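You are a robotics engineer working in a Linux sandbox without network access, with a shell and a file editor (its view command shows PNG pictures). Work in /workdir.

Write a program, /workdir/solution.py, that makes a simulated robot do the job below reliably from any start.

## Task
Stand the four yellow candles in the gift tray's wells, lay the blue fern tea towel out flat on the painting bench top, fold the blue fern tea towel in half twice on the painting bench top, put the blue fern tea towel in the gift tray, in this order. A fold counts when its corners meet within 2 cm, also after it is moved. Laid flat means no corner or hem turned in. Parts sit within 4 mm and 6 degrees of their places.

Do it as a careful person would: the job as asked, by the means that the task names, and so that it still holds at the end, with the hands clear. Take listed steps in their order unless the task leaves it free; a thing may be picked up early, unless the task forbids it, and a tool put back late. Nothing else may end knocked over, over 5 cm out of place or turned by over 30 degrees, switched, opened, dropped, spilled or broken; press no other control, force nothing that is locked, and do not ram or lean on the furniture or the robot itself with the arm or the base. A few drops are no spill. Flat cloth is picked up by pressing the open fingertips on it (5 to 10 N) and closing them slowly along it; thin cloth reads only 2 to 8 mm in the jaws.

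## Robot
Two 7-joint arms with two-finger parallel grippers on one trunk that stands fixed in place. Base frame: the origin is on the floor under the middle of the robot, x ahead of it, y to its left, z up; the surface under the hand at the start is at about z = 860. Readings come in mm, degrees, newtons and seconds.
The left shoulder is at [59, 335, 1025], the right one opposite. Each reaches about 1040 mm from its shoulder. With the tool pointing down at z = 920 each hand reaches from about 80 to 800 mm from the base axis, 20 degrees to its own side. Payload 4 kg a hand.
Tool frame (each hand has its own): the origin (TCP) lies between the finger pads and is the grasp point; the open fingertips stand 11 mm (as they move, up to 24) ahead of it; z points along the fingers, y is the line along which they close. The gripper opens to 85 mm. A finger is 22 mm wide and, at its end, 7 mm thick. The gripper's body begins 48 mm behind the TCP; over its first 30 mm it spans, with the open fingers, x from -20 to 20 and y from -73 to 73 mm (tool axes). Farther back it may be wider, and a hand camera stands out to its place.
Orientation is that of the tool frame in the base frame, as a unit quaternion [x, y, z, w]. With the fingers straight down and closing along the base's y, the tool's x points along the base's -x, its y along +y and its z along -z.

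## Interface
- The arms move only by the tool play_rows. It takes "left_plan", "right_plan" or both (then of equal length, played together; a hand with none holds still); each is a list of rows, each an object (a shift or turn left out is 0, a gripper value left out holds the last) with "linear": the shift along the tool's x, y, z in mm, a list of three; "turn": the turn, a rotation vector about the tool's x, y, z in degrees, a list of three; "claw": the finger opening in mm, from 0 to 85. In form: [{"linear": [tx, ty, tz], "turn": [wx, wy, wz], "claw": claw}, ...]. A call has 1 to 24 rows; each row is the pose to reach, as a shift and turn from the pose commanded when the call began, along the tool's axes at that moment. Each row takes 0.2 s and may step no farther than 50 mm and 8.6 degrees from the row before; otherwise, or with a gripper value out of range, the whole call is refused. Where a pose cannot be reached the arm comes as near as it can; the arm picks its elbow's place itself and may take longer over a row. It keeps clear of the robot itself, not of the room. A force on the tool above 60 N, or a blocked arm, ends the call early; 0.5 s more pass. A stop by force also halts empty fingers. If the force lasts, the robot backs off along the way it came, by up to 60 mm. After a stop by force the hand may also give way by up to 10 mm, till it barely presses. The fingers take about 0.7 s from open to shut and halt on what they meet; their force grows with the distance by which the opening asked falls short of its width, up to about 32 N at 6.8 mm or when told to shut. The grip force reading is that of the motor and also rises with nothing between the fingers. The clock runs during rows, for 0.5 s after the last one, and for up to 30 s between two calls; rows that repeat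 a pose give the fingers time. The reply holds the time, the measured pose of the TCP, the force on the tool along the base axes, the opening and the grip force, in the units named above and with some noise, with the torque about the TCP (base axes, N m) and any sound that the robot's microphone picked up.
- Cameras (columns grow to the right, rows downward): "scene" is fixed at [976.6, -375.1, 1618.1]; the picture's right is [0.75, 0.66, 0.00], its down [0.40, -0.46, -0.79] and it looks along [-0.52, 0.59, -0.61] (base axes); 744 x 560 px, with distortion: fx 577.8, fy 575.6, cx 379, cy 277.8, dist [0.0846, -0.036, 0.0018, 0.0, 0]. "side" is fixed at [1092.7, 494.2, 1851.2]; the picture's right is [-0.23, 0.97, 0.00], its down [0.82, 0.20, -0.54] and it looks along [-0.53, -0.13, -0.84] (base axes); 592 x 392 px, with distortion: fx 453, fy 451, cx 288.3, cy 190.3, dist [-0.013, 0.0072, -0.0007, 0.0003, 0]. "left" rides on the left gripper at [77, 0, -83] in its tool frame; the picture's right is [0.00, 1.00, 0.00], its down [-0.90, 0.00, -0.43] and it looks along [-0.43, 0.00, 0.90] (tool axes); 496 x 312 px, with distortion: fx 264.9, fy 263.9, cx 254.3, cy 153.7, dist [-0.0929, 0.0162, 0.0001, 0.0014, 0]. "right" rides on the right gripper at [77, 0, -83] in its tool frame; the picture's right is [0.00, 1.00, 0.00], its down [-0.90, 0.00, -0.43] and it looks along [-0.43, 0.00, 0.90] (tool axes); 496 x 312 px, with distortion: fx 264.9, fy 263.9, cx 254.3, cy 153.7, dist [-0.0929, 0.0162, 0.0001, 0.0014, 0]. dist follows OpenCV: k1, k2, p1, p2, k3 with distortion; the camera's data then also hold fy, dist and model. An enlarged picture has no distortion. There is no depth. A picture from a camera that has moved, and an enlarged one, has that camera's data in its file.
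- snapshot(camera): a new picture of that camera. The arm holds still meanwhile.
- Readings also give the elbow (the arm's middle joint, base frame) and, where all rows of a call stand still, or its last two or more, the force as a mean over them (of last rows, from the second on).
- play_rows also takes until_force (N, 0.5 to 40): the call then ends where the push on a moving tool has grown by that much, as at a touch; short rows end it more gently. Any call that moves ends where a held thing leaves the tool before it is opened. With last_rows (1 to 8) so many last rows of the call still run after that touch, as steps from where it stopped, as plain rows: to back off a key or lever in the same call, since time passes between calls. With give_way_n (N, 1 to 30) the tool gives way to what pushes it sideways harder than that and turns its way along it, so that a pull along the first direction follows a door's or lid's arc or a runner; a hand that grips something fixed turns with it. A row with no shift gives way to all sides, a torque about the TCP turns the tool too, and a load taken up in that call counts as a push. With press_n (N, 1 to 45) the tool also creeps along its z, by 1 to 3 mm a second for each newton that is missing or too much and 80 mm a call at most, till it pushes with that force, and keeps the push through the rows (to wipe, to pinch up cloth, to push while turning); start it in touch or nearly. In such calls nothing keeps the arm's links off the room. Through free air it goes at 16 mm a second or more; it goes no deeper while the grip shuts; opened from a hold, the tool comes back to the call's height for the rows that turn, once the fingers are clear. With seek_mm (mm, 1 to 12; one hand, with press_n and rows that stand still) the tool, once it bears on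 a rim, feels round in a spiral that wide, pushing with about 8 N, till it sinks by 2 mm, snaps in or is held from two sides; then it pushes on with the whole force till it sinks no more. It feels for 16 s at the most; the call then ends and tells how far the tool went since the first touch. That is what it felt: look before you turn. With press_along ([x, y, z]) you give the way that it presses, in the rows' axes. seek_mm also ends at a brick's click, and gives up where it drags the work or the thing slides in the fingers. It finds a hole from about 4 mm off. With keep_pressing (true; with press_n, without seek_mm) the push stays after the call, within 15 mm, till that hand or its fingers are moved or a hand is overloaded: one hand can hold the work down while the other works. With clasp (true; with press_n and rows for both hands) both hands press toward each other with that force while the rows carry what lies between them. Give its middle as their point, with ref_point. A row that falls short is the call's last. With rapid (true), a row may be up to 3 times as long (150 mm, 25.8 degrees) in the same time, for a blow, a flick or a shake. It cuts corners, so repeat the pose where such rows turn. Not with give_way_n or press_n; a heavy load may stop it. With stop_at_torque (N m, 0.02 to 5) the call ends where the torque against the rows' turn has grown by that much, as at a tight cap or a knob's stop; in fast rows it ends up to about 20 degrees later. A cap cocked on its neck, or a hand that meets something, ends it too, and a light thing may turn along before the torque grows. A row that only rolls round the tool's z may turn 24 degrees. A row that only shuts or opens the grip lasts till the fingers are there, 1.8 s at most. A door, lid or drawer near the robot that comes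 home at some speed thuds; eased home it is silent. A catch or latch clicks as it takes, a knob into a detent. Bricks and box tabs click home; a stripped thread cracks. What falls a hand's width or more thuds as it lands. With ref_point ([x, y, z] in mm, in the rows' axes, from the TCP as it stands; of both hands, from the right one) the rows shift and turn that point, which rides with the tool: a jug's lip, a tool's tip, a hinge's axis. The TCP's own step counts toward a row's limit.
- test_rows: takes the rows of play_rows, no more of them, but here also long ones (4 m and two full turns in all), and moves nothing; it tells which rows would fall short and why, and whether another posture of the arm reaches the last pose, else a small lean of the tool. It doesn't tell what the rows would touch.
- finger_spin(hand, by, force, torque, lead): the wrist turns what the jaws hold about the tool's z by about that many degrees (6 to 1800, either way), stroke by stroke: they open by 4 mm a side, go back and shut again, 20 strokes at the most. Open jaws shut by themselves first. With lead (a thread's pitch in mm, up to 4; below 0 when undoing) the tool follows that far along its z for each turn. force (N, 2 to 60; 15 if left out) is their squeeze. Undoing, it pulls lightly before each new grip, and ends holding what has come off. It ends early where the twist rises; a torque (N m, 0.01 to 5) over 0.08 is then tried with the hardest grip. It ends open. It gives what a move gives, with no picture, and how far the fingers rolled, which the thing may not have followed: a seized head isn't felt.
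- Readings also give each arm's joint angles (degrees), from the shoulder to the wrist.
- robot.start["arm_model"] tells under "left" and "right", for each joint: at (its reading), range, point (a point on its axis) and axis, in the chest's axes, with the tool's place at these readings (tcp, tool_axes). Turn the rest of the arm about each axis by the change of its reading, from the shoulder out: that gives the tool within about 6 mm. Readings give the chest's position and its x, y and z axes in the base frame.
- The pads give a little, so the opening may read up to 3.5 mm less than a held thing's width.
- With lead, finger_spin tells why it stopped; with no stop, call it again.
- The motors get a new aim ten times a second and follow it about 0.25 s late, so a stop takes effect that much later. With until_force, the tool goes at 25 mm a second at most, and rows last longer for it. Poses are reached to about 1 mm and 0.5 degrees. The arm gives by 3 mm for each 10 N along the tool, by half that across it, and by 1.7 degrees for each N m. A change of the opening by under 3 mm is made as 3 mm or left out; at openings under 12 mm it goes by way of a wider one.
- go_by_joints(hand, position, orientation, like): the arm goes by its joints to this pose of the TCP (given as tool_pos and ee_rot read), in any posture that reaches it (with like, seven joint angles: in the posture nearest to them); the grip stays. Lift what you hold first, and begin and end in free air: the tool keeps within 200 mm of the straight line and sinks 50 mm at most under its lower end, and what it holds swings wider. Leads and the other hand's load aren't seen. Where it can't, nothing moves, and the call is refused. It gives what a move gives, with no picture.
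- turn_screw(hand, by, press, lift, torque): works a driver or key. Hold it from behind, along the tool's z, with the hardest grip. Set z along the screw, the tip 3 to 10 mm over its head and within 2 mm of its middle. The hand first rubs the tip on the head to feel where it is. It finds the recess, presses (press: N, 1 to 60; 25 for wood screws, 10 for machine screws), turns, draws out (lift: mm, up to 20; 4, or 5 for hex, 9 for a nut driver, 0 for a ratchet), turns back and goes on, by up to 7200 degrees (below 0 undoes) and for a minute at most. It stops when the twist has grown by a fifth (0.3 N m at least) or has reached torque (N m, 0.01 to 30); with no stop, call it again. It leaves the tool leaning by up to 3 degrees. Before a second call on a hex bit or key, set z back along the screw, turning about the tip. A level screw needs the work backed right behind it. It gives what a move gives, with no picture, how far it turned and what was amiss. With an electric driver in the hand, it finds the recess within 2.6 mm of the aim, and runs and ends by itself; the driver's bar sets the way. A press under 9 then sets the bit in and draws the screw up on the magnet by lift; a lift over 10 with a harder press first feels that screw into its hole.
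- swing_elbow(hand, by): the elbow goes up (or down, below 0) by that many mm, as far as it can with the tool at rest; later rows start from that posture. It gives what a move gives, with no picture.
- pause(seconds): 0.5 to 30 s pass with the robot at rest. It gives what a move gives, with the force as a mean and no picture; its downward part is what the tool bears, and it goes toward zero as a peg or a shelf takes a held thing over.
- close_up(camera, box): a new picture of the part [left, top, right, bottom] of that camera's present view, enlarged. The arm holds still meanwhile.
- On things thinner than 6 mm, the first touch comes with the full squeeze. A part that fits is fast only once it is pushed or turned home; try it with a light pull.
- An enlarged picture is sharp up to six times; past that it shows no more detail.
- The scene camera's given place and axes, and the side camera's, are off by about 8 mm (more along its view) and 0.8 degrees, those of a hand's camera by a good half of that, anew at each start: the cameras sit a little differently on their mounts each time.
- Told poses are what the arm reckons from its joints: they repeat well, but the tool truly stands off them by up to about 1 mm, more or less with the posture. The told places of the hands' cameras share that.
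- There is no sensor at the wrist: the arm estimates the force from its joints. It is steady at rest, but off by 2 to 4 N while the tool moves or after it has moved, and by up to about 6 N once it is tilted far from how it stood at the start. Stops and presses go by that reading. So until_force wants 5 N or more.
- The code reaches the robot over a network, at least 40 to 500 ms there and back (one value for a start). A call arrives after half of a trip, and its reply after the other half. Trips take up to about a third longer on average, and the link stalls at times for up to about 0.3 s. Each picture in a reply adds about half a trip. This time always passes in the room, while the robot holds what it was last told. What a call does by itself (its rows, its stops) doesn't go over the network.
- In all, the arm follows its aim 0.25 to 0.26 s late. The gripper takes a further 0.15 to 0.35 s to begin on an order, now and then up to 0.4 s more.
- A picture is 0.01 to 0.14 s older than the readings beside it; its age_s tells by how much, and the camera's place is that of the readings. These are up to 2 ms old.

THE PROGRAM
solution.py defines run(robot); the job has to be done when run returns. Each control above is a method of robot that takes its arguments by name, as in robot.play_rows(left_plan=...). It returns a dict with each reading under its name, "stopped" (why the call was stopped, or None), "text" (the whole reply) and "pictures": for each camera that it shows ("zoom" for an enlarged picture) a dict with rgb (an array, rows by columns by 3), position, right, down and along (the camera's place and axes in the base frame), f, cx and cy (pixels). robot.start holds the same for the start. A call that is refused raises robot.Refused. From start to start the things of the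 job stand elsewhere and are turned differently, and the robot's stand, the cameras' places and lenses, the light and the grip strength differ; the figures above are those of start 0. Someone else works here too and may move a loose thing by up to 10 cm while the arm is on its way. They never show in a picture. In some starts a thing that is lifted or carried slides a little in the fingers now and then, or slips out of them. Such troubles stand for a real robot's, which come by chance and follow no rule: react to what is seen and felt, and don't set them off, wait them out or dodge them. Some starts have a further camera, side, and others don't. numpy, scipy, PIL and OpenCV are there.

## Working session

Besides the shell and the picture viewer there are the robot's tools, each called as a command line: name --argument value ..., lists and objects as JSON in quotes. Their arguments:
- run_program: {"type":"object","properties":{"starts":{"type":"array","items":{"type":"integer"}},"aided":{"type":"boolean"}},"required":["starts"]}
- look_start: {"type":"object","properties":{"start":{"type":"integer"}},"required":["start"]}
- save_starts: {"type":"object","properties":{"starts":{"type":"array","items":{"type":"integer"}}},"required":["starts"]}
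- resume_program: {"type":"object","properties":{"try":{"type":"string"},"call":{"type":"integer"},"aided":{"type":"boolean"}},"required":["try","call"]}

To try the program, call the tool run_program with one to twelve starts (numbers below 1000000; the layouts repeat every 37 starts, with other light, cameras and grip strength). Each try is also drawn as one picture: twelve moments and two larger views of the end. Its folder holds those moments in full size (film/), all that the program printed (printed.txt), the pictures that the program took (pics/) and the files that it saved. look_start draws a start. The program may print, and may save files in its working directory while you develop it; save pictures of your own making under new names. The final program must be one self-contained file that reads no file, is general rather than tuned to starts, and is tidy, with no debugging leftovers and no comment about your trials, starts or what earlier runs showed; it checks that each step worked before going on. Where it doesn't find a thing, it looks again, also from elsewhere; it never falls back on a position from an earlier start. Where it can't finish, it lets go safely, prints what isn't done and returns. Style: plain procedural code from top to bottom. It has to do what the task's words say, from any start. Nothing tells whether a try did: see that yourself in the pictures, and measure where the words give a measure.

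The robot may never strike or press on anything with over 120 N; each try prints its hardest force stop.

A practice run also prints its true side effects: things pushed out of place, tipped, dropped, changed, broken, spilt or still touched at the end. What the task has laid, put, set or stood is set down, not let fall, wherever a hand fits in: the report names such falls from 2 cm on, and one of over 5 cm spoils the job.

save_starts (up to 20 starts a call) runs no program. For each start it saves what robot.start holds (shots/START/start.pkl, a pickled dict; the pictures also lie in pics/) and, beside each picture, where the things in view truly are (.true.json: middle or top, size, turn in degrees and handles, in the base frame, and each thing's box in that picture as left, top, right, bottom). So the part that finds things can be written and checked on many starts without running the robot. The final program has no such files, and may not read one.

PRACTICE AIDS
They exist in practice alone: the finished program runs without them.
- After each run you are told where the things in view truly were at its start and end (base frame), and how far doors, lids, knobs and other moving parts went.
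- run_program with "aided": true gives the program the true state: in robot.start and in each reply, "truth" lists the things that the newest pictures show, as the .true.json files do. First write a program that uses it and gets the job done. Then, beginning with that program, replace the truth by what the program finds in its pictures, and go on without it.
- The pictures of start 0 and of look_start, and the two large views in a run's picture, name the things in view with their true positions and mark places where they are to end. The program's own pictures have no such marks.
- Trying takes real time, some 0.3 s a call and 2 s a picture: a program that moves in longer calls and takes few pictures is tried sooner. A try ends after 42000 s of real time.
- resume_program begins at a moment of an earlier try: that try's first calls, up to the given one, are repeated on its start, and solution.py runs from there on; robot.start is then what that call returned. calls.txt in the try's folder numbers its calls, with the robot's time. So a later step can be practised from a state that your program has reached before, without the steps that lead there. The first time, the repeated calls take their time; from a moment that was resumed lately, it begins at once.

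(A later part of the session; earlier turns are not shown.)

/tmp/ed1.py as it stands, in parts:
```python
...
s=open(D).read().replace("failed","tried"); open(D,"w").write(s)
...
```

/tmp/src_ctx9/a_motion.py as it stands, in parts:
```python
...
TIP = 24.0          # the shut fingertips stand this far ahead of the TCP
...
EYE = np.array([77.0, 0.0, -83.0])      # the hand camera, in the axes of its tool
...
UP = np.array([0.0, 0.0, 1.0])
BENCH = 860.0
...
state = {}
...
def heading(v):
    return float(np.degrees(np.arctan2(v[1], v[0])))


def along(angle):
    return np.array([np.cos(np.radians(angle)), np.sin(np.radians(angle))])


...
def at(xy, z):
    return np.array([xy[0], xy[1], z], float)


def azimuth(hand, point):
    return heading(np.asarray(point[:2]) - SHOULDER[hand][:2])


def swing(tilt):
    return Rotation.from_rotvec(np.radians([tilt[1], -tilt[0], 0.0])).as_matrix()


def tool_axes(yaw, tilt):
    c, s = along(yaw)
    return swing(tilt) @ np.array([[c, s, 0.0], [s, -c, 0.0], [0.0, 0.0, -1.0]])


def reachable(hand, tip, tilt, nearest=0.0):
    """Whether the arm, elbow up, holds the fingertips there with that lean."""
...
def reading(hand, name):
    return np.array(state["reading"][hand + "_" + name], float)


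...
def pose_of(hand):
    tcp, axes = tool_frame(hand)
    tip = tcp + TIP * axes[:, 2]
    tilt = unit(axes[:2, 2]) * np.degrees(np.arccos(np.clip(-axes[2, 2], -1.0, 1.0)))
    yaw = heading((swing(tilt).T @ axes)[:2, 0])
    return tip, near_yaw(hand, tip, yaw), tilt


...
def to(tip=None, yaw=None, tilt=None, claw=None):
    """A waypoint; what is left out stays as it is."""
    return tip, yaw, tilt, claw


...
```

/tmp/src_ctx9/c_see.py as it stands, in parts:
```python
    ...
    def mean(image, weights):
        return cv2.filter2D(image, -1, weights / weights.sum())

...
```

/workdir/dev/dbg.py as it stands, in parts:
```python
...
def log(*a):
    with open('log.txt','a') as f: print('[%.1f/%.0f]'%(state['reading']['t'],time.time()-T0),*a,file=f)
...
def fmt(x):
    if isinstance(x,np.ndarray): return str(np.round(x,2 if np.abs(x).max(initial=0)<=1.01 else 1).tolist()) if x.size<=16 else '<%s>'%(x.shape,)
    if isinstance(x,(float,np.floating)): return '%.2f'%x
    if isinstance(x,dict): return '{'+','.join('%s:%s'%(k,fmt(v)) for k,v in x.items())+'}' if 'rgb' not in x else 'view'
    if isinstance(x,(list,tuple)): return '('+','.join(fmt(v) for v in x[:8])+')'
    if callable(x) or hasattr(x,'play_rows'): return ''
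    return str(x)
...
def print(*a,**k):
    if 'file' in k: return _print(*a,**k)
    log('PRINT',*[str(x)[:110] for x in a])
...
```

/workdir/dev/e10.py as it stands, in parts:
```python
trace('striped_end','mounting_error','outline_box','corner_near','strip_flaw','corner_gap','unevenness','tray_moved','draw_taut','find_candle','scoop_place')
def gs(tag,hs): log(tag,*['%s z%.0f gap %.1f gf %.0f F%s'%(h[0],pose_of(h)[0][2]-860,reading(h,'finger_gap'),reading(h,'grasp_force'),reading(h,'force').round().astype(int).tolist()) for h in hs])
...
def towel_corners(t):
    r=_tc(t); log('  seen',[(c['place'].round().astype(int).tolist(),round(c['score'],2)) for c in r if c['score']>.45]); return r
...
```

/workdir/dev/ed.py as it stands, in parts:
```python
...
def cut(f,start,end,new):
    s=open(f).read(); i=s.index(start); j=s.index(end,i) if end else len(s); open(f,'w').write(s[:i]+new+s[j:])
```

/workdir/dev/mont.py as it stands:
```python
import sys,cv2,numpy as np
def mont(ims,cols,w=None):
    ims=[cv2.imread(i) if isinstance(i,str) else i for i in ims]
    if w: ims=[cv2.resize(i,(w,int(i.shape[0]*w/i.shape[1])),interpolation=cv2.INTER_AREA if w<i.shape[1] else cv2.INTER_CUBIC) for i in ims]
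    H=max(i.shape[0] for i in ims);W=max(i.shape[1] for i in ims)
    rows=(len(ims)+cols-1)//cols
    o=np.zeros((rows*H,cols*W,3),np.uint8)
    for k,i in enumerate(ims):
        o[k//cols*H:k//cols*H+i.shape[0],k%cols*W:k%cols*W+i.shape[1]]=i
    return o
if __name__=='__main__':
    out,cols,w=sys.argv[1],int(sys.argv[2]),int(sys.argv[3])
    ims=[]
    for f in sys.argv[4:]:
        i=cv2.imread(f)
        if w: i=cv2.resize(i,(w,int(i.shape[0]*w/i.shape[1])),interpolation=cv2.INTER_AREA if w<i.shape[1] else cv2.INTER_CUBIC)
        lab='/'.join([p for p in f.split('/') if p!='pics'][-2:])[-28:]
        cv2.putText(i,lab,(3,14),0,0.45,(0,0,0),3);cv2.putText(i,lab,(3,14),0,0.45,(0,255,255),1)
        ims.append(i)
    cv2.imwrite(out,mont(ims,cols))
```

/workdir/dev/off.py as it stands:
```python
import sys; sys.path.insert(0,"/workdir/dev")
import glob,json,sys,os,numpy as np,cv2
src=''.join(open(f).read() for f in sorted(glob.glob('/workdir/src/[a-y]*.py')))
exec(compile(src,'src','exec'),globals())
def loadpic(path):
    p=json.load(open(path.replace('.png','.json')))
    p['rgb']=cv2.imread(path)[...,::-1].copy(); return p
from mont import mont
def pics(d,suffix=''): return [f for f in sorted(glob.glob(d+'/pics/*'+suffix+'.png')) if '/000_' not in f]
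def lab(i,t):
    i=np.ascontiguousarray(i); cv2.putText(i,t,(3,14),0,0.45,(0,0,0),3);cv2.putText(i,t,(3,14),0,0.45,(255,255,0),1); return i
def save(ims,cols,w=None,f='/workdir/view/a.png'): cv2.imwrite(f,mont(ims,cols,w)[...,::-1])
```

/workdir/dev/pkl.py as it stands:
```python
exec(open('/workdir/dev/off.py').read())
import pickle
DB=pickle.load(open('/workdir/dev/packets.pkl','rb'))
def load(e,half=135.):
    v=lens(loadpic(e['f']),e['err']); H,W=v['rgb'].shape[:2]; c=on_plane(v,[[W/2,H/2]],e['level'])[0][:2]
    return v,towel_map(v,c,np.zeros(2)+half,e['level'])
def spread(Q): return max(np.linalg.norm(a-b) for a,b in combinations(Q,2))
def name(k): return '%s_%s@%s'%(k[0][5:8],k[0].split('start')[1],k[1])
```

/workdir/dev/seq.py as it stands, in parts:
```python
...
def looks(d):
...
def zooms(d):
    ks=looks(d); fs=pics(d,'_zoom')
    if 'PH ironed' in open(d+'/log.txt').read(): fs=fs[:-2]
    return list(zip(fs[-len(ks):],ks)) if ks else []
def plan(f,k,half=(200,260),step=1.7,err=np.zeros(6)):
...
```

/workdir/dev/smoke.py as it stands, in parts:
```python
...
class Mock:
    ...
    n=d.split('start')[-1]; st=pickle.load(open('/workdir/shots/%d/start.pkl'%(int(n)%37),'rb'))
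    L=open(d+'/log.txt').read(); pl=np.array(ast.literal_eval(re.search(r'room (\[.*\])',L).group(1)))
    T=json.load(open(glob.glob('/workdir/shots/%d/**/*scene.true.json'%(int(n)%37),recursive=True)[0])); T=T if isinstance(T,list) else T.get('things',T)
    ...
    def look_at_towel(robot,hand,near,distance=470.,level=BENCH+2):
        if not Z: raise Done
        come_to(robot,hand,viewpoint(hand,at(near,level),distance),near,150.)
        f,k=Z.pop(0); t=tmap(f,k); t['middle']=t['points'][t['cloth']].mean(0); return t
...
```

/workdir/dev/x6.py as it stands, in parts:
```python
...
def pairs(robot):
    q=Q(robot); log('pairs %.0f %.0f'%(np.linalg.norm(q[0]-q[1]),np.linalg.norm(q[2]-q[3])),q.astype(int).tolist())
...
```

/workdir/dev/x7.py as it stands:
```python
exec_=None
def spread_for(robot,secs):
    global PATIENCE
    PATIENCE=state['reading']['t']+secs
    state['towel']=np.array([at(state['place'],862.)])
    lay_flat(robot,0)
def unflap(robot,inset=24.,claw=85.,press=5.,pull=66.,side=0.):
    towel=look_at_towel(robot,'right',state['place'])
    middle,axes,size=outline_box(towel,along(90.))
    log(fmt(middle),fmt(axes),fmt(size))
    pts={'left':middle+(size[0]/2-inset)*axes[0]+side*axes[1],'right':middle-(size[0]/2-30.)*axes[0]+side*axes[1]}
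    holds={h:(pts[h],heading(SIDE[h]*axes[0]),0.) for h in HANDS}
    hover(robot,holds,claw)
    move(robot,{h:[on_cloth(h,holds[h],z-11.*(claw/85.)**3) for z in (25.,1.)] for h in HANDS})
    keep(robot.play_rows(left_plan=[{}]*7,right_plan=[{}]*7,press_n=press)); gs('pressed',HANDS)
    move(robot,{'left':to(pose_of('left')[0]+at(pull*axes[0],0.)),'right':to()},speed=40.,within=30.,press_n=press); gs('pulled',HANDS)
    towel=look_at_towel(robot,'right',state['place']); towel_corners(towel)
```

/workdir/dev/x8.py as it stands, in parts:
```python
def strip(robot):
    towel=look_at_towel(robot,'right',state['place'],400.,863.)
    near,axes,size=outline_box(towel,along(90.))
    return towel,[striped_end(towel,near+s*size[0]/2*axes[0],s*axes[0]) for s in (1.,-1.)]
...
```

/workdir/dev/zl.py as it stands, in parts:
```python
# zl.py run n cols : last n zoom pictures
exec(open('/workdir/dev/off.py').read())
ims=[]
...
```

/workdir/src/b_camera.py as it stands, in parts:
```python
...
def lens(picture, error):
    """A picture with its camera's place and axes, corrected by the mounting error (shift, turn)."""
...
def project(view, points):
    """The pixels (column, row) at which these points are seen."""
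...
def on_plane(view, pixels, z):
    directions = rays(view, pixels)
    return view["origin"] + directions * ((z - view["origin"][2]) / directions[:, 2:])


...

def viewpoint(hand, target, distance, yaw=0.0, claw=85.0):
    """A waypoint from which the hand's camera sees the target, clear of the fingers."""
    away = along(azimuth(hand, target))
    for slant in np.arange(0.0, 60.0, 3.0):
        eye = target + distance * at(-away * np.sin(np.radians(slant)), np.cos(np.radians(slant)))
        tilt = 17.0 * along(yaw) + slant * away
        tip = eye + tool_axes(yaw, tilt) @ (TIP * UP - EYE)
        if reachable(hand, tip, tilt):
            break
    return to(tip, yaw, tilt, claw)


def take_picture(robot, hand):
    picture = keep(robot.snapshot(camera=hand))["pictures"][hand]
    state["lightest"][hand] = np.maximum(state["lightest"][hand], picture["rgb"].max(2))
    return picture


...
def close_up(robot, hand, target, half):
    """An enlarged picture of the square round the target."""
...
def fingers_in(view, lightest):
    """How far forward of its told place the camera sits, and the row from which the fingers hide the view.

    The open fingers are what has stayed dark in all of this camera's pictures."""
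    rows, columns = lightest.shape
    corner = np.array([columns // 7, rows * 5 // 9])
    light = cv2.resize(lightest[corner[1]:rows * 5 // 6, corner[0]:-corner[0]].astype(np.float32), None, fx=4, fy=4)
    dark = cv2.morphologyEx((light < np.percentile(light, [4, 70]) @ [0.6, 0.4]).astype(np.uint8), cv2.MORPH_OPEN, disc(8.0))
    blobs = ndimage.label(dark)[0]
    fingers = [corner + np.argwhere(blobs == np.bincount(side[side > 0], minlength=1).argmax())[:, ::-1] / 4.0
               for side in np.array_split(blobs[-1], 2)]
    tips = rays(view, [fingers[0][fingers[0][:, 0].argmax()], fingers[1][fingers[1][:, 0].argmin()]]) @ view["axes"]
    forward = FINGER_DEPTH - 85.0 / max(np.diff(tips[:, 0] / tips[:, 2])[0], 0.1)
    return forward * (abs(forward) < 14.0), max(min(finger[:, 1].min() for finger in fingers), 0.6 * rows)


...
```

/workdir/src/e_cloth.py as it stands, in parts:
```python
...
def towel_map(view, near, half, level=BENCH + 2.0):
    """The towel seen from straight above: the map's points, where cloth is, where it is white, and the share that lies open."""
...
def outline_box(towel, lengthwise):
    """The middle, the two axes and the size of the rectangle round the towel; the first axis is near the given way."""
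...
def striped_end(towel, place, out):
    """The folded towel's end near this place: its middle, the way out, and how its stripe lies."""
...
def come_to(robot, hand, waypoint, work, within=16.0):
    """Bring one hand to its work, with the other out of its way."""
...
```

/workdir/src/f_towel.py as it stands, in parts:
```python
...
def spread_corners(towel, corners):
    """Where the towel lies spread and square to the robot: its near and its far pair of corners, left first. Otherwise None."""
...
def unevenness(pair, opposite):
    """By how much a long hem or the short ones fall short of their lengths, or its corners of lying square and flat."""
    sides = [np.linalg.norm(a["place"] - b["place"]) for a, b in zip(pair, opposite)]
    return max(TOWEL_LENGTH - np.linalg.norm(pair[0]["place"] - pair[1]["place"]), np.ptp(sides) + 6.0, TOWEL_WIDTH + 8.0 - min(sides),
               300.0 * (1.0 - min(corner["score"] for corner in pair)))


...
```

```bash
cd /workdir; cat > dev/k22.py <<'EOF'
# true mounting error from the true corners of flat looks; effect of the stripe-distance correction
exec(open('/workdir/dev/seq.py').read().split("if __name__")[0])
def meas(f,err,Q):
    v=lens(loadpic(f),err); t=towel_map(v,Q[:,:2].mean(0),np.array([175.,240.]))
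    m,ax,size=outline_box(t,along(90.))
    ends=[striped_end(t,m+s*size[0]/2*ax[0],s*ax[0]) for s in (1.,-1.)]
    sd=np.linalg.norm(ends[0]['place']-ends[0]['hem']*ends[0]['out']-ends[1]['place']+ends[1]['hem']*ends[1]['out'])
    C=np.array([c['place'] for c in towel_corners(t)[:4]]); o=[np.argmin(np.linalg.norm(C-q[:2],axis=1)) for q in Q]; C=C[o]
    Qp=on_plane(v,project(v,Q),862.)[:,:2]
    sc=np.linalg.norm(C-C.mean(0),axis=1).sum()/np.linalg.norm(Qp-Qp.mean(0),axis=1).sum()
    return sd,sc,(C-Qp).mean(0),v['origin'][2]-862,t['open']
for d in sys.argv[1:]:
    for i,(f,k) in enumerate(zooms(d)):
        if not k['note'].strip().startswith('fold_l') or 'Q' not in k: continue
        Q=np.array(k['Q'],float); e=k['err'].copy()
        sd,sc,off,h,op=meas(f,e,Q); print(d[-3:],k['t'],'%.1f %.3f'%(sd,sc),off.round(1),'h %.0f'%h,'open %.3f'%op,end=' -> ')
        e[2]+=(1-332./sd)*h
        sd,sc,off,h,op=meas(f,e,Q); print('fw %.1f %.1f %.3f'%(e[2],sd,sc),off.round(1),'open %.3f'%op)
EOF
python3 dev/k22.py runs/068_start{165,154,150,167}
```

```text
165 382 326.9 0.979 [-1.7  1.1] h 473 open 0.967 -> fw -18.0 332.0 0.995 [-0.3  1.3] open 0.998
165 735 327.3 0.985 [-1.6  0.3] h 473 open 0.967 -> fw -17.5 332.0 0.998 [-0.5  0.6] open 0.995
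165 1200 327.2 0.982 [-1.5  0.6] h 473 open 0.968 -> fw -17.6 331.9 0.997 [-0.3  0.9] open 0.996
154 639 329.9 1.002 [ 0.4 -2.7] h 466 open 0.985 -> fw 1.3 332.0 1.009 [ 0.9 -2.5] open 0.997
154 1126 332.4 1.004 [ 0.5 -2.2] h 463 open 1.007 -> fw 4.8 332.0 1.002 [ 0.7 -2.5] open 1.005
150 606 333.4 1.003 [1.3 2.8] h 471 open 1.005 -> fw 1.1 332.0 0.999 [1.2 2.6] open 0.996
167 371 332.0 0.994 [-1.9 -3.5] h 469 open 0.999 -> fw 1.2 332.0 0.994 [-2.  -3.5] open 0.999
```

```bash
cd /workdir; cat > dev/k23.py <<'EOF'
exec(open('/workdir/dev/off.py').read().replace("forward * (abs(forward) < 14.0)","forward"))
src2=src.replace("forward * (abs(forward) < 14.0)","forward"); exec(compile(src2,'src','exec'),globals())
import re
for d in sys.argv[1:]:
    errs=[l.split('->')[1].strip() for l in open(d+'/log.txt') if 'mounting_error' in l]
    out=[]
    for h,n in (('right',3),('left',5)):
        fs=sorted(glob.glob(d+'/pics/*_%s.png'%h))
        P=[loadpic(f) for f in fs[:12]]
        r=[]
        for m in (n+1,12):
            li=np.max([p['rgb'].max(2) for p in P[:m]],0)
            v=lens(P[0],np.zeros(6)); r.append('%.1f'%fingers_in(v,li)[0])
        out.append(h[0]+' '+'/'.join(r))
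    print(d[5:],out,[e.split(',')[2] for e in errs])
EOF
python3 dev/k23.py runs/068_start* runs/050_start*
```

```text
068_start150 ['r -0.9/-0.9', 'l 10.2/8.5'] [' -0.8', ' 10.2']
068_start154 ['r 4.3/4.3', 'l -10.9/-11.0'] [' 4.3', ' -12.6']
068_start156 ['r 1.6/1.4', 'l -3.5/-27.2'] [' 1.6', ' -3.5']
068_start159 ['r -3.0/-2.8', 'l 0.9/-28.4'] [' -2.9', ' 1.2']
068_start161 ['r -5.6/-5.3', 'l 5.6/4.6'] [' -5.6', ' 7.1']
068_start163 ['r -2.7/-2.7', 'l -2.6/-33.0'] [' -2.7', ' -3.4']
068_start165 ['r -10.7/-10.9', 'l 8.2/5.0'] [' -10.6', ' 9.6']
068_start167 ['r 1.3/1.1', 'l -3.0/-3.0'] [' 1.3', ' -3.4']
068_start170 ['r -0.5/-0.4', 'l 0.1/0.0'] [' -0.5', ' -0.8']
068_start175 ['r -6.8/-7.0', 'l -0.4/-0.4'] [' -6.8', ' -0.1']
068_start179 ['r -2.2/-2.2', 'l 11.2/10.7'] [' -2.4', ' 9.9']
068_start182 ['r -3.7/-3.7', 'l -10.2/-5.8'] [' -3.6', ' -10.1']
050_start100 ['r 1.7/6.3', 'l 10.4/10.5'] [' 1.8', ' 10.6']
050_start101 ['r 5.3/5.1', 'l 1.5/1.8'] [' 5.3', ' 2.6']
050_start103 ['r 0.1/8.8', 'l -0.5/-1.2'] [' 0.1', ' -0.8']
050_start104 ['r 12.8/12.6', 'l -5.2/-5.3'] [' 12.8', ' -5.7']
050_start106 ['r -0.7/3.6', 'l 5.3/3.8'] [' -0.6', ' 4.1']
050_start107 ['r -0.7/-1.4', 'l 10.5/10.2'] [' -0.7', ' 11.2']
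050_start109 ['r 9.5/9.5', 'l -0.8/-1.6'] [' 9.4', ' -1.5']
050_start112 ['r -5.0/-5.6', 'l 4.8/6.8'] [' 5.7', ' -7.1']
050_start114 ['r -5.4/-6.4', 'l -0.1/-0.1'] [' 1.5', ' -6.0']
050_start115 ['r 1.1/0.8', 'l 3.9/4.0'] [' 1.2', ' 2.1']
050_start116 ['r -0.8/-0.9', 'l -1.7/-1.5'] [' -0.8', ' -2.2']
050_start118 ['r 2.6/2.6', 'l 3.1/2.4'] [' 2.5', ' 2.2']
```

```bash
cd /workdir; ls runs/068_start165/pics/*.png | head -30; python3 - <<'EOF'
exec(open('/workdir/dev/off.py').read())
fs=sorted(glob.glob('runs/068_start165/pics/*_right.png'))
print(fs[:10])
save([lab(loadpic(f)['rgb'],f[-14:]) for f in fs[:6]],3)
EOF
```

```text
runs/068_start165/pics/000_left.png
runs/068_start165/pics/000_right.png
runs/068_start165/pics/000_scene.png
runs/068_start165/pics/000_side.png
runs/068_start165/pics/004_left.png
runs/068_start165/pics/005_right.png
runs/068_start165/pics/009_right.png
runs/068_start165/pics/011_right.png
runs/068_start165/pics/015_left.png
runs/068_start165/pics/018_left.png
runs/068_start165/pics/020_left.png
runs/068_start165/pics/023_left.png
runs/068_start165/pics/027_left.png
runs/068_start165/pics/029_zoom.png
runs/068_start165/pics/031_left.png
runs/068_start165/pics/036_zoom.png
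runs/068_start165/pics/049_left.png
runs/068_start165/pics/052_zoom.png
runs/068_start165/pics/054_left.png
runs/068_start165/pics/061_left.png
runs/068_start165/pics/064_zoom.png
runs/068_start165/pics/066_left.png
runs/068_start165/pics/073_left.png
runs/068_start165/pics/076_zoom.png
runs/068_start165/pics/078_left.png
runs/068_start165/pics/083_zoom.png
runs/068_start165/pics/105_left.png
runs/068_start165/pics/108_zoom.png
runs/068_start165/pics/110_left.png
runs/068_start165/pics/115_zoom.png
['runs/068_start165/pics/000_right.png', 'runs/068_start165/pics/005_right.png', 'runs/068_start165/pics/009_right.png', 'runs/068_start165/pics/011_right.png', 'runs/068_start165/pics/151_right.png', 'runs/068_start165/pics/153_right.png', 'runs/068_start165/pics/167_right.png', 'runs/068_start165/pics/184_right.png', 'runs/068_start165/pics/200_right.png', 'runs/068_start165/pics/216_right.png']
```

View /workdir/view/a.png

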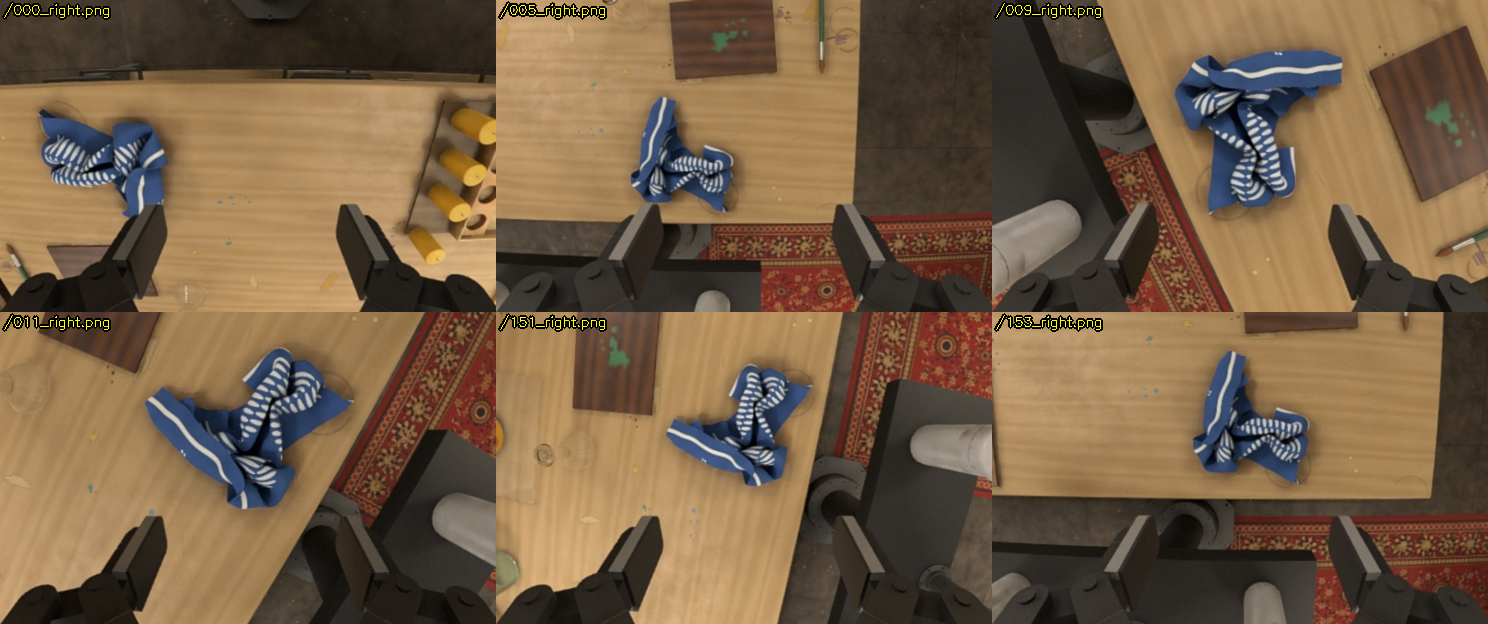

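```bash
cd /workdir; cat > dev/k24.py <<'EOF'
# spread looks: ratios of stripe distance, area, width against the true scale
exec(open('/workdir/dev/seq.py').read().split("if __name__")[0])
state['edge']=0.
for d in sys.argv[1:]:
    for i,(f,k) in enumerate(zooms(d)):
        if 'Q' not in k or k.get('level')!=862 or float(k['open'])<.9: continue
        Q=np.array(k['Q'],float); v=lens(loadpic(f),k['err']); t=towel_map(v,Q[:,:2].mean(0),np.array([175.,240.]))
        if t['open']<.94: continue
        cs=towel_corners(t); pairs=spread_corners(t,cs)
        if pairs is None: continue
        m,ax,size=outline_box(t,along(90.))
        ends=[striped_end(t,m+s*size[0]/2*ax[0],s*ax[0]) for s in (1.,-1.)]
        sd=np.linalg.norm(ends[0]['place']-ends[0]['hem']*ends[0]['out']-ends[1]['place']+ends[1]['hem']*ends[1]['out'])
        sc=min(c['score'] for p in pairs for c in p)
        print(d[5:8],d.split('start')[1],k['t'],'stripes %.3f area %.3f span %.3f bend %.1f score %.2f flaw %.0f'%(sd/332,t['open']**.5,(ends[0]['span']+ends[1]['span'])/2/252.7,max(e['bend'] for e in ends),sc,max(unevenness(*pairs),unevenness(*pairs[::-1]))),k['note'][:7])
EOF
python3 dev/k24.py runs/068_start* runs/050_start* > /tmp/k24.txt; wc -l /tmp/k24.txt; awk '($5<0.992||$5>1.008)' /tmp/k24.txt
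```

```text
122 /tmp/k24.txt
068 154 619 stripes 0.986 area 0.989 span 0.987 bend 5.4 score 0.95 flaw 20  smooth
068 154 1073 stripes 1.009 area 1.003 span 0.979 bend 5.0 score 0.81 flaw 56  lay
068 159 219 stripes 0.990 area 0.989 span 0.990 bend 4.8 score 1.00 flaw 16  smooth
068 161 325 stripes 0.982 area 0.987 span 0.974 bend 4.7 score 0.77 flaw 68  splay
068 161 345 stripes 0.986 area 0.987 span 0.983 bend 5.1 score 0.50 flaw 151  lay
068 161 1315 stripes 0.989 area 0.985 span 0.971 bend 5.3 score 0.64 flaw 108  splay
068 165 340 stripes 0.970 area 0.976 span 0.980 bend 4.8 score 1.00 flaw 23  smooth
068 165 361 stripes 0.981 area 0.979 span 0.983 bend 5.5 score 1.00 flaw 12  smooth
068 165 382 stripes 0.985 area 0.984 span 0.989 bend 5.1 score 1.00 flaw 13  fold_l
068 165 681 stripes 0.980 area 0.977 span 0.967 bend 5.3 score 0.81 flaw 57  splay
068 165 693 stripes 0.980 area 0.977 span 0.977 bend 5.2 score 0.95 flaw 20  splay
068 165 715 stripes 0.980 area 0.978 span 0.982 bend 5.3 score 0.99 flaw 17  smooth
068 165 735 stripes 0.986 area 0.984 span 0.988 bend 5.2 score 0.98 flaw 14  fold_l
068 165 1166 stripes 0.982 area 0.981 span 0.990 bend 4.3 score 0.96 flaw 18  smooth
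068 165 1188 stripes 0.987 area 0.983 span 0.989 bend 4.6 score 0.98 flaw 13  splay
068 165 1200 stripes 0.985 area 0.984 span 0.989 bend 5.2 score 0.97 flaw 14  fold_l
068 170 359 stripes 0.989 area 0.993 span 1.009 bend 4.9 score 0.94 flaw 19  splay
050 101 907 stripes 0.964 area 0.977 span 1.001 bend 5.2 score 0.78 flaw 67  smooth
050 112 1131 stripes 1.010 area 1.005 span 0.983 bend 5.0 score 0.97 flaw 16  fold_l
```

```bash
cd /workdir; cat > dev/k25.py <<'EOF'
# per packet: what last touched the far-left corner, its height, and the top corner's height and the spread later on
exec(open('/workdir/dev/seq.py').read().split("if __name__")[0])
for d in sys.argv[1:]:
    K=looks(d)
    for i,k in enumerate(K):
        if not k['note'].strip().startswith('fold_l') or 'Q' not in k: continue
        Q=np.array(k['Q'],float); fl=np.argmax(Q[:,0]+Q[:,1]); fr=np.argmax(Q[:,0]-Q[:,1])
        j=i-1; hist=[]
        while j>=0 and not K[j]['note'].strip().startswith('lay'): j-=1
        for m in range(j+1,i+1): hist.append('%d/%d %s'%(K[m]['Q'][fl][2]-860,K[m]['Q'][fr][2]-860,K[m]['note'].strip()[:3] if m<i else ''))
        out=[]
        for z in K[i+1:]:
            if z.get('level')==862: break
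            if z.get('level') in (865,878):
                P=np.array(z['Q'],float); 
                out.append('%s%d:%d(%d)'%('T' if z['level']==878 else '',P[fl,2]-P[:,2].min(),max(np.linalg.norm(a-b) for a,b in combinations(P,2)),max(np.linalg.norm((a-b)[:2]) for a,b in combinations(P,2))))
        if out: print(d[5:8],d.split('start')[1].ljust(3),' '.join(hist).ljust(36),'|',' '.join(out[:1]+[o for o in out[1:] if o[0]=='T']))
EOF
python3 dev/k25.py runs/068_start* runs/050_start* runs/043_start* runs/042_start* 2>&1 | tail -80
```

```text
068 150 16/9 tur 1/9                         | 19:21(11) T18:19(9)
068 154 1/4 smo 1/1                          | 12:15(10)
068 154 13/4 spl 13/4                        | 7:14(12) T6:11(9)
068 156 1/1 spl 1/5 smo 1/3                  | 16:19(15) T16:19(12)
068 159 1/6 smo 1/2                          | 15:15(10) T14:14(5)
068 161 1/15                                 | 0:36(36)
068 161 8/14                                 | 10:13(8) T8:11(10)
068 163 4/15 spl 2/15 spl 2/12 spl 2/6       | 18:24(16)
068 163 2/13                                 | 10:40(39)
068 165 14/7 smo 10/5 smo 10/5               | 3:17(17)
068 165 1/5 spl 1/5 spl 1/6 smo 1/6          | 11:25(23)
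068 165 14/10 smo 14/10 spl 14/10            | 2:30(30) T7:28(28)
068 167 12/12                                | 4:5(5) T5:5(3)
068 170 12/9                                 | 7:12(10) T8:12(11)
068 175 24/1 spl 19/1                        | 5:6(5) T6:7(5)
068 179 10/10 smo 7/10                       | 7:24(22)
068 179 10/23                                | 7:11(9) T4:6(5)
068 182 9/1                                  | 0:132(132)
068 182 21/12 smo 13/12                      | 4:15(15) T4:14(14)
050 100 12/14                                | 4:14(14)
050 100 16/1 smo 16/1 smo 16/1               | 0:32(32)
050 100 11/6                                 | 6:21(21)
050 103 11/10                                | 11:12(8) T12:13(10)
050 104 12/9                                 | 8:24(24) T7:22(21)
050 106 11/11                                | 11:18(16)
050 106 8/10                                 | 13:14(8) T14:18(12)
050 107 5/9                                  | 6:25(25)
050 107 8/10                                 | 6:15(13) T10:17(14)
050 109 3/9 smo 3/9                          | 13:28(26)
050 109 1/7 smo 1/7 smo 1/7                  | 16:23(18)
050 112 1/1 smo 1/1                          | 10:33(32)
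050 115 1/9                                  | 23:30(21)
050 115 1/11                                 | 11:11(7) T10:11(8)
050 116 10/10                                | 8:12(10) T7:13(11)
050 116 16/9 smo 15/9                        | 8:10(7) T6:6(3)
050 118 1/9 smo 1/9                          | 19:39(39)
050 118 1/12                                 | 19:40(40)
050 118 1/14 smo 1/12 smo 1/12               | 20:83(81)
043 58  1/10                                 | 11:15(12) T11:12(9)
043 59  14/10                                | 6:9(7) T6:9(8)
043 61  4/10                                 | 12:13(8) T12:12(7)
043 62  9/11 smo 9/11                        | 12:27(27)
043 63  10/9                                 | 6:20(20) T4:21(21)
043 64  15/7                                 | 10:11(8)
043 65  9/8                                  | 9:19(18) T11:19(18)
043 66  11/10 smo 11/10                      | 8:11(8) T8:12(10)
043 67  1/4 smo 1/4                          | 17:29(26)
043 74  14/10                                | 6:14(13)
043 75  2/1 smo 1/1                          | 7:23(22) T6:29(28)
042 39  10/9                                 | 7:11(11) T7:11(10)
042 40  3/1                                  | 14:17(12)
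042 43  11/9                                 | 7:7(4) T5:11(10)
042 45  14/10 smo 14/10                      | 8:12(10) T9:11(6)
042 49  20/11 smo 20/10                      | 1:160(160)
042 51  23/1 smo 19/1                        | 12:16(15) T4:15(15)
042 53  8/4                                  | 6:6(6) T6:6(5)
042 55  1/9 smo 2/8                          | 10:12(8) T17:25(19)
042 56  13/10                                | 3:20(20) T3:21(21)
042 57  12/10                                | 8:16(13) T9:13(10)
```

```bash
cd /workdir; cat dev/k20.py dev/pk.py; python3 dev/k20.py packet tray 2>&1 | tail -130
```

```text
exec(open('/workdir/dev/pkl.py').read())
state['tray side']=np.array([0,1.,0])
for kind in sys.argv[1:]:
    R=[]
    for k,e in DB.items():
        if e['kind']!=kind: continue
        v,t=load(e); way=along(180.) if kind!='packet' else along(-90.)
        near,(way,_),size=outline_box(t,way); end=striped_end(t,near+size[0]/2*way,way)
        R.append((corner_gap(t,size,end),spread(e['Q']),name(k)))
    print(kind,' '.join('%.0f:%.0f%s'%(g,s,'!' if s>20 else '') for g,s,n in sorted(R)))
# pk.py : cache the maps of all logged strips and packets with their true corners
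exec(open('/workdir/dev/seq.py').read().split("if __name__")[0])
import pickle
F='/workdir/dev/packets.pkl'; DB=pickle.load(open(F,'rb')) if os.path.exists(F) else {}
for d in sys.argv[1:]:
    Z=zooms(d)
    for i,(f,k) in enumerate(Z):
        if k.get('level',862)==862 or 'Q' not in k or (d,k['t']) in DB: continue
        if k['level']==863 and Z[i-1][1]['level']==863: continue
        kind={863:'strip',878:'tray'}.get(k['level'],'packet' if Z[i-1][1]['level']==863 else 'edge')
        DB[d,k['t']]=dict(kind=kind,f=f,err=k['err'],level=k['level'],Q=np.array(k['Q'],float),note=k['note'])
pickle.dump(DB,open(F,'wb')); print(len(DB))
packet 10:12 11:11 11:13 11:10 11:14 11:30! 11:16 12:12 12:12 12:12 12:7 12:12 12:7 12:22! 12:5 13:7 13:13 13:13 13:13 14:15 14:16 14:20 14:10 14:63! 14:13 15:15 15:16 15:14 15:19 15:12 15:15 16:18 16:12 16:14 17:13 18:13 18:25! 18:21! 18:18 19:20! 19:16 19:20! 20:18 20:20! 20:24! 21:22! 21:33! 22:25! 23:15 24:30! 24:24! 24:29! 25:16 27:37! 28:29! 29:40! 29:26! 29:23! 30:28! 31:40! 36:39! 37:52! 39:30! 40:158! 45:34! 59:25! 65:83! 83:132! 101:160! 107:180! 163:226!
tray 10:10 11:7 11:5 11:7 11:14 11:19 11:6 11:11 11:14 11:6 12:13 12:11 12:12 12:11 13:19 13:26! 13:14 13:11 13:12 13:13 13:16 13:13 13:12 14:19 14:13 14:12 14:13 15:18 15:12 16:19 17:22! 18:21! 18:21! 18:28! 18:13 19:29! 21:22! 21:14 26:21! 33:28! 36:52!
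```

```bash
cd /workdir; cat > dev/k26.py <<'EOF'
# lays: inset of each pinch from its true corner, that corner's height before and after
exec(open('/workdir/dev/seq.py').read().split("if __name__")[0])
R=[]
for d in sys.argv[1:]:
    K=looks(d)
    for i,k in enumerate(K[:-1]):
        n=K[i+1]
        if k['note'].strip()!='lay' or 'Q' not in k or 'Q' not in n or len(k['pinch'])!=2 or float(n['open'])<.85: continue
        Q=np.array(k['Q'],float); N=np.array(n['Q'],float)
        for h,x,y,a in k['pinch']:
            j=np.argmin(np.linalg.norm(Q[:,:2]-[x,y],axis=1)); o=np.array([x,y])-Q[j,:2]
            if np.linalg.norm(o)>45: continue
            R.append((h=='left',abs(o@along(a+90)),abs(o@along(a)),Q[j,2]-860,N[j,2]-860,float(k['open']),float(n['open']),int(d.split('start')[1]),x))
R=np.array(R); np.save('/tmp/k26.npy',R); print(len(R))
def tab(name,v,edges,m=None):
    m=np.ones(len(R),bool) if m is None else m
    print(name,' '.join('[%g,%g):%d/%d'%(a,b,(R[m&(v>=a)&(v<b),4]>=6).sum(),(m&(v>=a)&(v<b)).sum()) for a,b in zip(edges,edges[1:])))
tab('left',R[:,0],[0,1,2]); tab('inset',R[:,1],[0,6,9,12,15,18,21,25,45]); tab('along',R[:,2],[0,12,16,19,22,25,28,45])
tab('zbefore',R[:,3],[0,3,6,9,12,16,60]); tab('open',R[:,5],[0,.6,.8,.9,1.1]); tab('after',R[:,6],[.85,.9,.95,1.1]); tab('x',R[:,8],[0,500,550,600,650,700,750,900])
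EOF
python3 dev/k26.py runs/068_start* runs/050_start* runs/043_start* runs/042_start* runs/037_start* runs/036_start*
```

```text
375
left [0,1):131/188 [1,2):106/187
inset [0,6):6/19 [6,9):5/13 [9,12):32/63 [12,15):129/166 [15,18):51/73 [18,21):5/17 [21,25):2/7 [25,45):7/17
along [0,12):14/35 [12,16):6/16 [16,19):17/42 [19,22):88/123 [22,25):91/120 [25,28):18/28 [28,45):3/11
zbefore [0,3):159/215 [3,6):29/47 [6,9):18/41 [9,12):14/25 [12,16):7/25 [16,60):10/22
open [0,0.6):27/52 [0.6,0.8):66/106 [0.8,0.9):76/108 [0.9,1.1):68/109
after [0.85,0.9):35/63 [0.9,0.95):23/44 [0.95,1.1):179/268
x [0,500):131/196 [500,550):50/75 [550,600):19/34 [600,650):20/30 [650,700):12/25 [700,750):4/10 [750,900):1/5
```

```bash
cd /workdir; python3 - <<'EOF'
exec(open('/workdir/dev/seq.py').read().split("if __name__")[0])
rows=[]
for d in ('runs/068_start161','runs/068_start163','runs/050_start100','runs/050_start118','runs/043_start62','runs/050_start101','runs/050_start114','runs/050_start112'):
    Z=zooms(d)
    for i,(f,k) in enumerate(Z):
        if 'unfold' in k['note'] and i+1<len(Z):
            rows+=[plan(*Z[j],step=1.7,half=(170,240)) for j in (i,i+1)]
print(len(rows)); save(rows[:16],4)
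EOF
grep -A4 "DO unfold" runs/068_start161/log.txt | cut -c1-200 | head -24
```

```text
16
[417.8/1197] DO unfold
[417.8/1197] DO lay
[417.8/1197] pinch {left:([578.3, 26.9],84.97),right:([548.4, -313.2],-95.03)}
[430.8/1282]   shut l z3 gap 8.1 gf 18 F[-1, 2, 9] r z3 gap 4.3 gf 4 F[1, 0, 10]
[436.7/1338] draw_taut -> 360.52
--
[626.4/2347] DO unfold
[626.4/2347] DO lay
[626.4/2347] pinch {left:([549.1, 39.7],92.08),right:([561.4, -297.3],-87.92)}
[638.6/2448]   shut l z2 gap 4.7 gf 4 F[-1, -1, 9] r z3 gap 3.1 gf 5 F[0, -2, 9]
[644.4/2509] draw_taut -> 362.28
--
[1439.0/6927] DO unfold
[1439.0/6927] DO lay
[1439.0/6927] pinch {left:([553.0, 38.3],98.28),right:([600.9, -290.5],-81.72)}
[1451.5/7027]   shut l z3 gap 6.5 gf 16 F[-2, 0, 11] r z3 gap 8.4 gf 12 F[-3, -1, 10]
[1456.9/7102] STOP stopped in row 14 (right hand): the held thing left the tool; the commanded pose is now th
```

View /workdir/view/a.png

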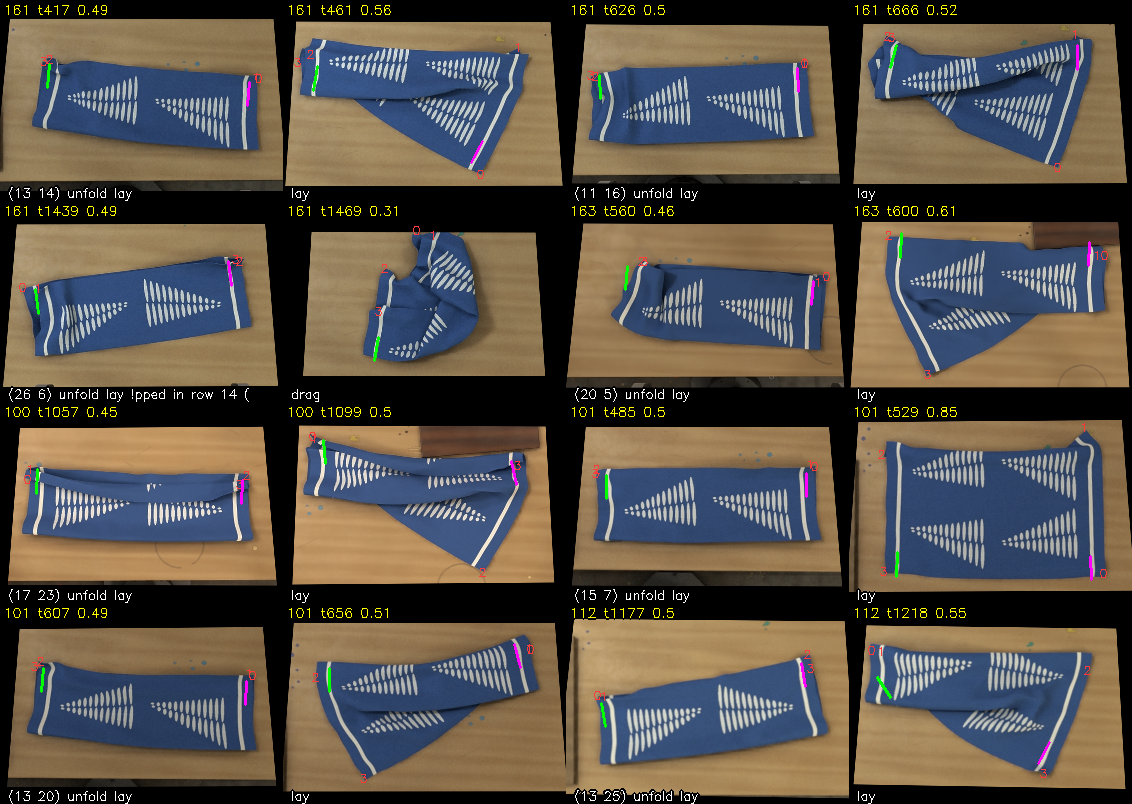

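```bash
cd /workdir; cp -r src /tmp/src_ctx11; cat dev/xlib.py dev/hb.sh; cat dev/queue.txt; cat dev/ed.py; tail -30 dev/x8.py; grep -n " 23[0-9]\.\| 238" runs/068_start159/calls.txt | head; head -3 runs/068_start159/calls.txt
```

```text
import fcntl,os
def pop():
    with open('/workdir/dev/queue.txt','r+') as f:
        fcntl.flock(f,fcntl.LOCK_EX); L=f.read().strip().split('\n'); f.seek(0); f.truncate(); f.write('\n'.join(L[1:])+'\n')
    return L[0]
def gs(tag,hs): log(tag,*['%s z%.1f F%.0f gap %.1f gf %.0f'%(h[0],pose_of(h)[0][2]-860,reading(h,'force')[2],reading(h,'finger_gap'),reading(h,'grasp_force')) for h in hs])
def resume(robot):
    keep(robot.start)
    robot.start.setdefault('pictures',{})
    for c in ('left','right','scene'): robot.start['pictures'][c]=snap(robot,c)
    learn_lenses(robot); state['edge']=tb()[0]-440; state['finger row']={h:190 for h in HANDS}
    X,Y=tb()[:2]; state['tried']=[]; state['tray side']=np.array([0,1.,0]); state['tray hand']='left'; state['towel hand']='right'
    state['wells']=np.array([[X-295+k*58.5,Y+27,RACK] for k in (-1.5,-.5,.5,1.5)])
    tray=Y+27; apart=np.clip(tray,355,627); state['place']=np.array([state['edge']+160,tray-apart]); state['room']={1.:min(apart-200,330),-1.:-280.}
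def tb(): return state['truth']['painting bench top_top']['top']
def Q(robot,tag=None):
    snap(robot,'scene'); q=np.array(tw()['own_corners'],float)
    if tag: log(tag,q.astype(int).tolist(),'top',tw()['top_z'],'spread %.0f'%max(np.linalg.norm(a-b) for a,b in combinations(q,2)))
    return q
def up(robot,hs,z): move(robot,{h:to(at(pose_of(h)[0],860+z)) for h in hs},speed=150.)
def run(robot):
    line=pop(); resume(robot); log('EXP',line)
    try: exec(line,globals(),{'robot':robot})
    except (Setback,GiveUp) as e: print(e)
cd /workdir; sed -e '/^PATIENCE=/,$d' dev/e10.py > /tmp/e10b.py; cat src/[a-y]*.py dev/dbg.py /tmp/e10b.py dev/xlib.py dev/x7.py dev/x8.py > solution.py; python3 -c "import solution"

A,B,C,D,E,F=['/workdir/src/'+n+'.py' for n in ('a_motion','b_camera','c_see','d_candles','e_cloth','f_towel')]
def sub(f,a,b):
    s=open(f).read(); assert s.count(a)==1,(f,s.count(a),a[:60]); open(f,'w').write(s.replace(a,b))
def cut(f,start,end,new):
    s=open(f).read(); i=s.index(start); j=s.index(end,i) if end else len(s); open(f,'w').write(s[:i]+new+s[j:])
def strip(robot):
    towel=look_at_towel(robot,'right',state['place'],400.,863.)
    near,axes,size=outline_box(towel,along(90.))
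    return towel,[striped_end(towel,near+s*size[0]/2*axes[0],s*axes[0]) for s in (1.,-1.)]
def pin2(robot,cant=3.,inset=14.,claw=50.,press=9.5,again=None,aside=0.):
    towel,ends=strip(robot); first,second=ends
    point,way=first['place']-inset*first['out']+[aside,0.],second['out']
    end=second['place']
    hand=min(HANDS,key=lambda hand:np.linalg.norm([point,end]-SHOULDER[hand][:2],axis=1).max())
    hold=(point,heading(-first['out'])-90.*np.sign(way[1]),-cant*first['out'])
    hover(robot,{hand:hold},claw)
    def go(hold,press):
        move(robot,{hand:[on_cloth(hand,hold,1.+z) for z in (25.,3.)]})
        keep(robot.play_rows(**{hand+'_plan':[{},{},{},{'claw':0.}]},press_n=press)); gs('RES shut',[hand]); log('RES tilt',fmt(pose_of(hand)[2]))
    go(hold,press)
    if again:
        grip(robot,[hand],claw)
        go((point+again[0]*first['out'],hold[1],-again[1]*first['out']),press)
    move(robot,{hand:to(at(pose_of(hand)[0][:2]+30*way,960.))},speed=120.); gs('RES up',[hand]); Q(robot,'RES'); close_up(robot,hand,at(pose_of(hand)[0],900.),120.); zoom(robot,pose_of(hand)[0]-[0,0,40],'scene',70)
131:131 230.7 s play_rows
132:132 231.8 s play_rows
133:133 235.1 s play_rows
134:134 238.9 s play_rows
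135:135 238.9 s snapshot
136:136 239.0 s close_up
1 3.6 s play_rows
2 6.5 s play_rows
3 6.6 s snapshot
```

```bash
cd /workdir; python3 - <<'EOF'
exec(open('/workdir/dev/ed.py').read())
cut(B,"def viewpoint(","def take_picture",'''def viewpoint(hand, target, distance, yaw=0.0, claw=85.0, aslant=0.0):
    """A waypoint from which the hand's camera sees the target clear of the fingers: from above, or aslant from its own side."""
    for extra in np.arange(0.0, 60.0, 3.0):
        slant = extra * along(azimuth(hand, target)) - aslant * along(yaw)
        tilt = 17.0 * along(yaw) + slant
        tip = target + distance * swing(slant) @ UP + tool_axes(yaw, tilt) @ (TIP * UP - EYE)
        if reachable(hand, tip, tilt):
            break
    return to(tip, yaw, tilt, claw)


''')
EOF
cat > dev/x9.py <<'EOF'
import pickle
def slants(robot,err):
    state['error']['right']=np.array(err,float)
    towel=look_at_towel(robot,'right',state['place']); q=Q(robot,'RES'); out=[]
    pairs=spread_corners(towel,towel_corners(towel))
    for hand,k in (('right',0),('left',1)):
        for pair in pairs[::-1]:
            c=pair[k]; target=at(c['place']+20*c['long']+25*c['short'],BENCH+2.)
            come_to(robot,hand,viewpoint(hand,target,300.,heading(c['long']),aslant=55.),target,150.)
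            v=close_up(robot,hand,target,70.); z=q[np.argmin(np.linalg.norm(q[:,:2]-c['place'],axis=1))]
            log('RES',hand,fmt(z),fmt(pose_of(hand)),fmt(reading(hand,'joint angles')))
            out.append((hand,c,v,z))
    pickle.dump((towel,out),open('slants.pkl','wb'))
EOF
sed -i 's#dev/x8.py >#dev/x8.py dev/x9.py >#' dev/hb.sh; sh dev/hb.sh
for s in 159:238 156:282 179:356 167:371; do d=runs/068_start${s%:*}; grep " ${s#*:}\.[0-9] s close_up\| $((${s#*:}+1))\.[0-9] s close_up" $d/calls.txt; head -1 $d/log.txt; done
cat > dev/queue.txt <<'EOF'
slants(robot,[5.3, 3.5, -2.9, -0.4, -0.5, 0.6])
slants(robot,[-0.5, 1.1, 1.6, 0.2, 0.4, -0.1])
slants(robot,[-2.8, -0.9, -2.4, -0.2, 0.2, -0.2])
slants(robot,[7.0, 4.1, 1.3, 0.2, -0.4, -0.2])
EOF
```

```text
136 239.0 s close_up
[17.6/33] mounting_error -> [5.3, 3.5, -2.9, -0.4, -0.5, 0.6]
154 282.4 s close_up
[15.8/32] mounting_error -> [-0.5, 1.1, 1.6, 0.2, 0.4, -0.1]
169 356.5 s close_up
[30.0/66] mounting_error -> [-2.8, -0.9, -2.4, -0.2, 0.2, -0.2]
166 372.1 s close_up
[18.5/32] mounting_error -> [7.0, 4.1, 1.3, 0.2, -0.4, -0.2]
```

resume_program --try "068_start159" --call 136 --aided true

```text
start 159: the program ran to its end; ended at 258 s after 16 calls; force stops 0; side effects: none; picture: runs/069_start159/film.png
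truly, at the start (base frame, mm): beeswax votive middle [372.0, 247.0, 898.0], turned -161.0 degrees; beeswax votive middle [471.0, 216.0, 898.0], turned 8.0 degrees; beeswax votive middle [527.0, 245.0, 898.0], turned -90.0 degrees; beeswax votive middle [604.0, 261.0, 898.0], turned -19.0 degrees; blue fern tea towel middle [477.0, -299.0, 876.0], its own corners [[419.0, -406.0, 866.0], [500.0, -359.0, 861.0], [611.0, -290.0, 881.0], [441.0, -179.0, 861.0]], 34% lying open; painting bench top top [790.0, 300.0, 860.0], turned -90.0 degrees; gift tray top [495.0, 447.0, 872.0], turned -90.0 degrees; gift tray middle [495.0, 420.0, 881.0], turned -90.0 degrees; gift parts board middle [495.0, 380.0, 864.0], turned -90.0 degrees
truly, at the end (base frame, mm): beeswax votive middle [408.0, 328.0, 902.0], turned -161.0 degrees; beeswax votive middle [466.0, 329.0, 902.0], turned 8.0 degrees; beeswax votive middle [525.0, 328.0, 902.0], turned -90.0 degrees; beeswax votive middle [582.0, 328.0, 902.0], turned -19.0 degrees; blue fern tea towel middle [524.0, -41.0, 861.0], its own corners [[407.0, -236.0, 862.0], [660.0, -218.0, 862.0], [643.0, 154.0, 861.0], [395.0, 137.0, 861.0]], 99% lying open; painting bench top top [790.0, 300.0, 860.0], turned -90.0 degrees; gift tray top [495.0, 447.0, 872.0], turned -90.0 degrees; glass muller middle [780.0, -200.0, 910.0], turned 90.0 degrees
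truly, parts that move: painting bench top far right drawer slides from 0 (shut) to 601 (open) mm: 0 at the start, 0 to 0 on the way, 0 at the end; painting bench top right drawer slides from 0 (shut) to 601 (open) mm: 0 at the start, 0 to 0 on the way, 0 at the end; painting bench top left drawer slides from 0 (shut) to 601 (open) mm: 0 at the start, 0 to 0 on the way, 0 at the end; painting bench bottom right drawer slides from 0 (shut) to 601 (open) mm: 0 at the start, 0 to 0 on the way, 0 at the end; painting bench bottom left drawer slides from 0 (shut) to 601 (open) mm: 0 at the start, 0 to 0 on the way, 0 at the end; painting bench bottom far right drawer slides from 0 (shut) to 601 (open) mm: 0 at the start, 0 to 0 on the way, 0 at the end
```

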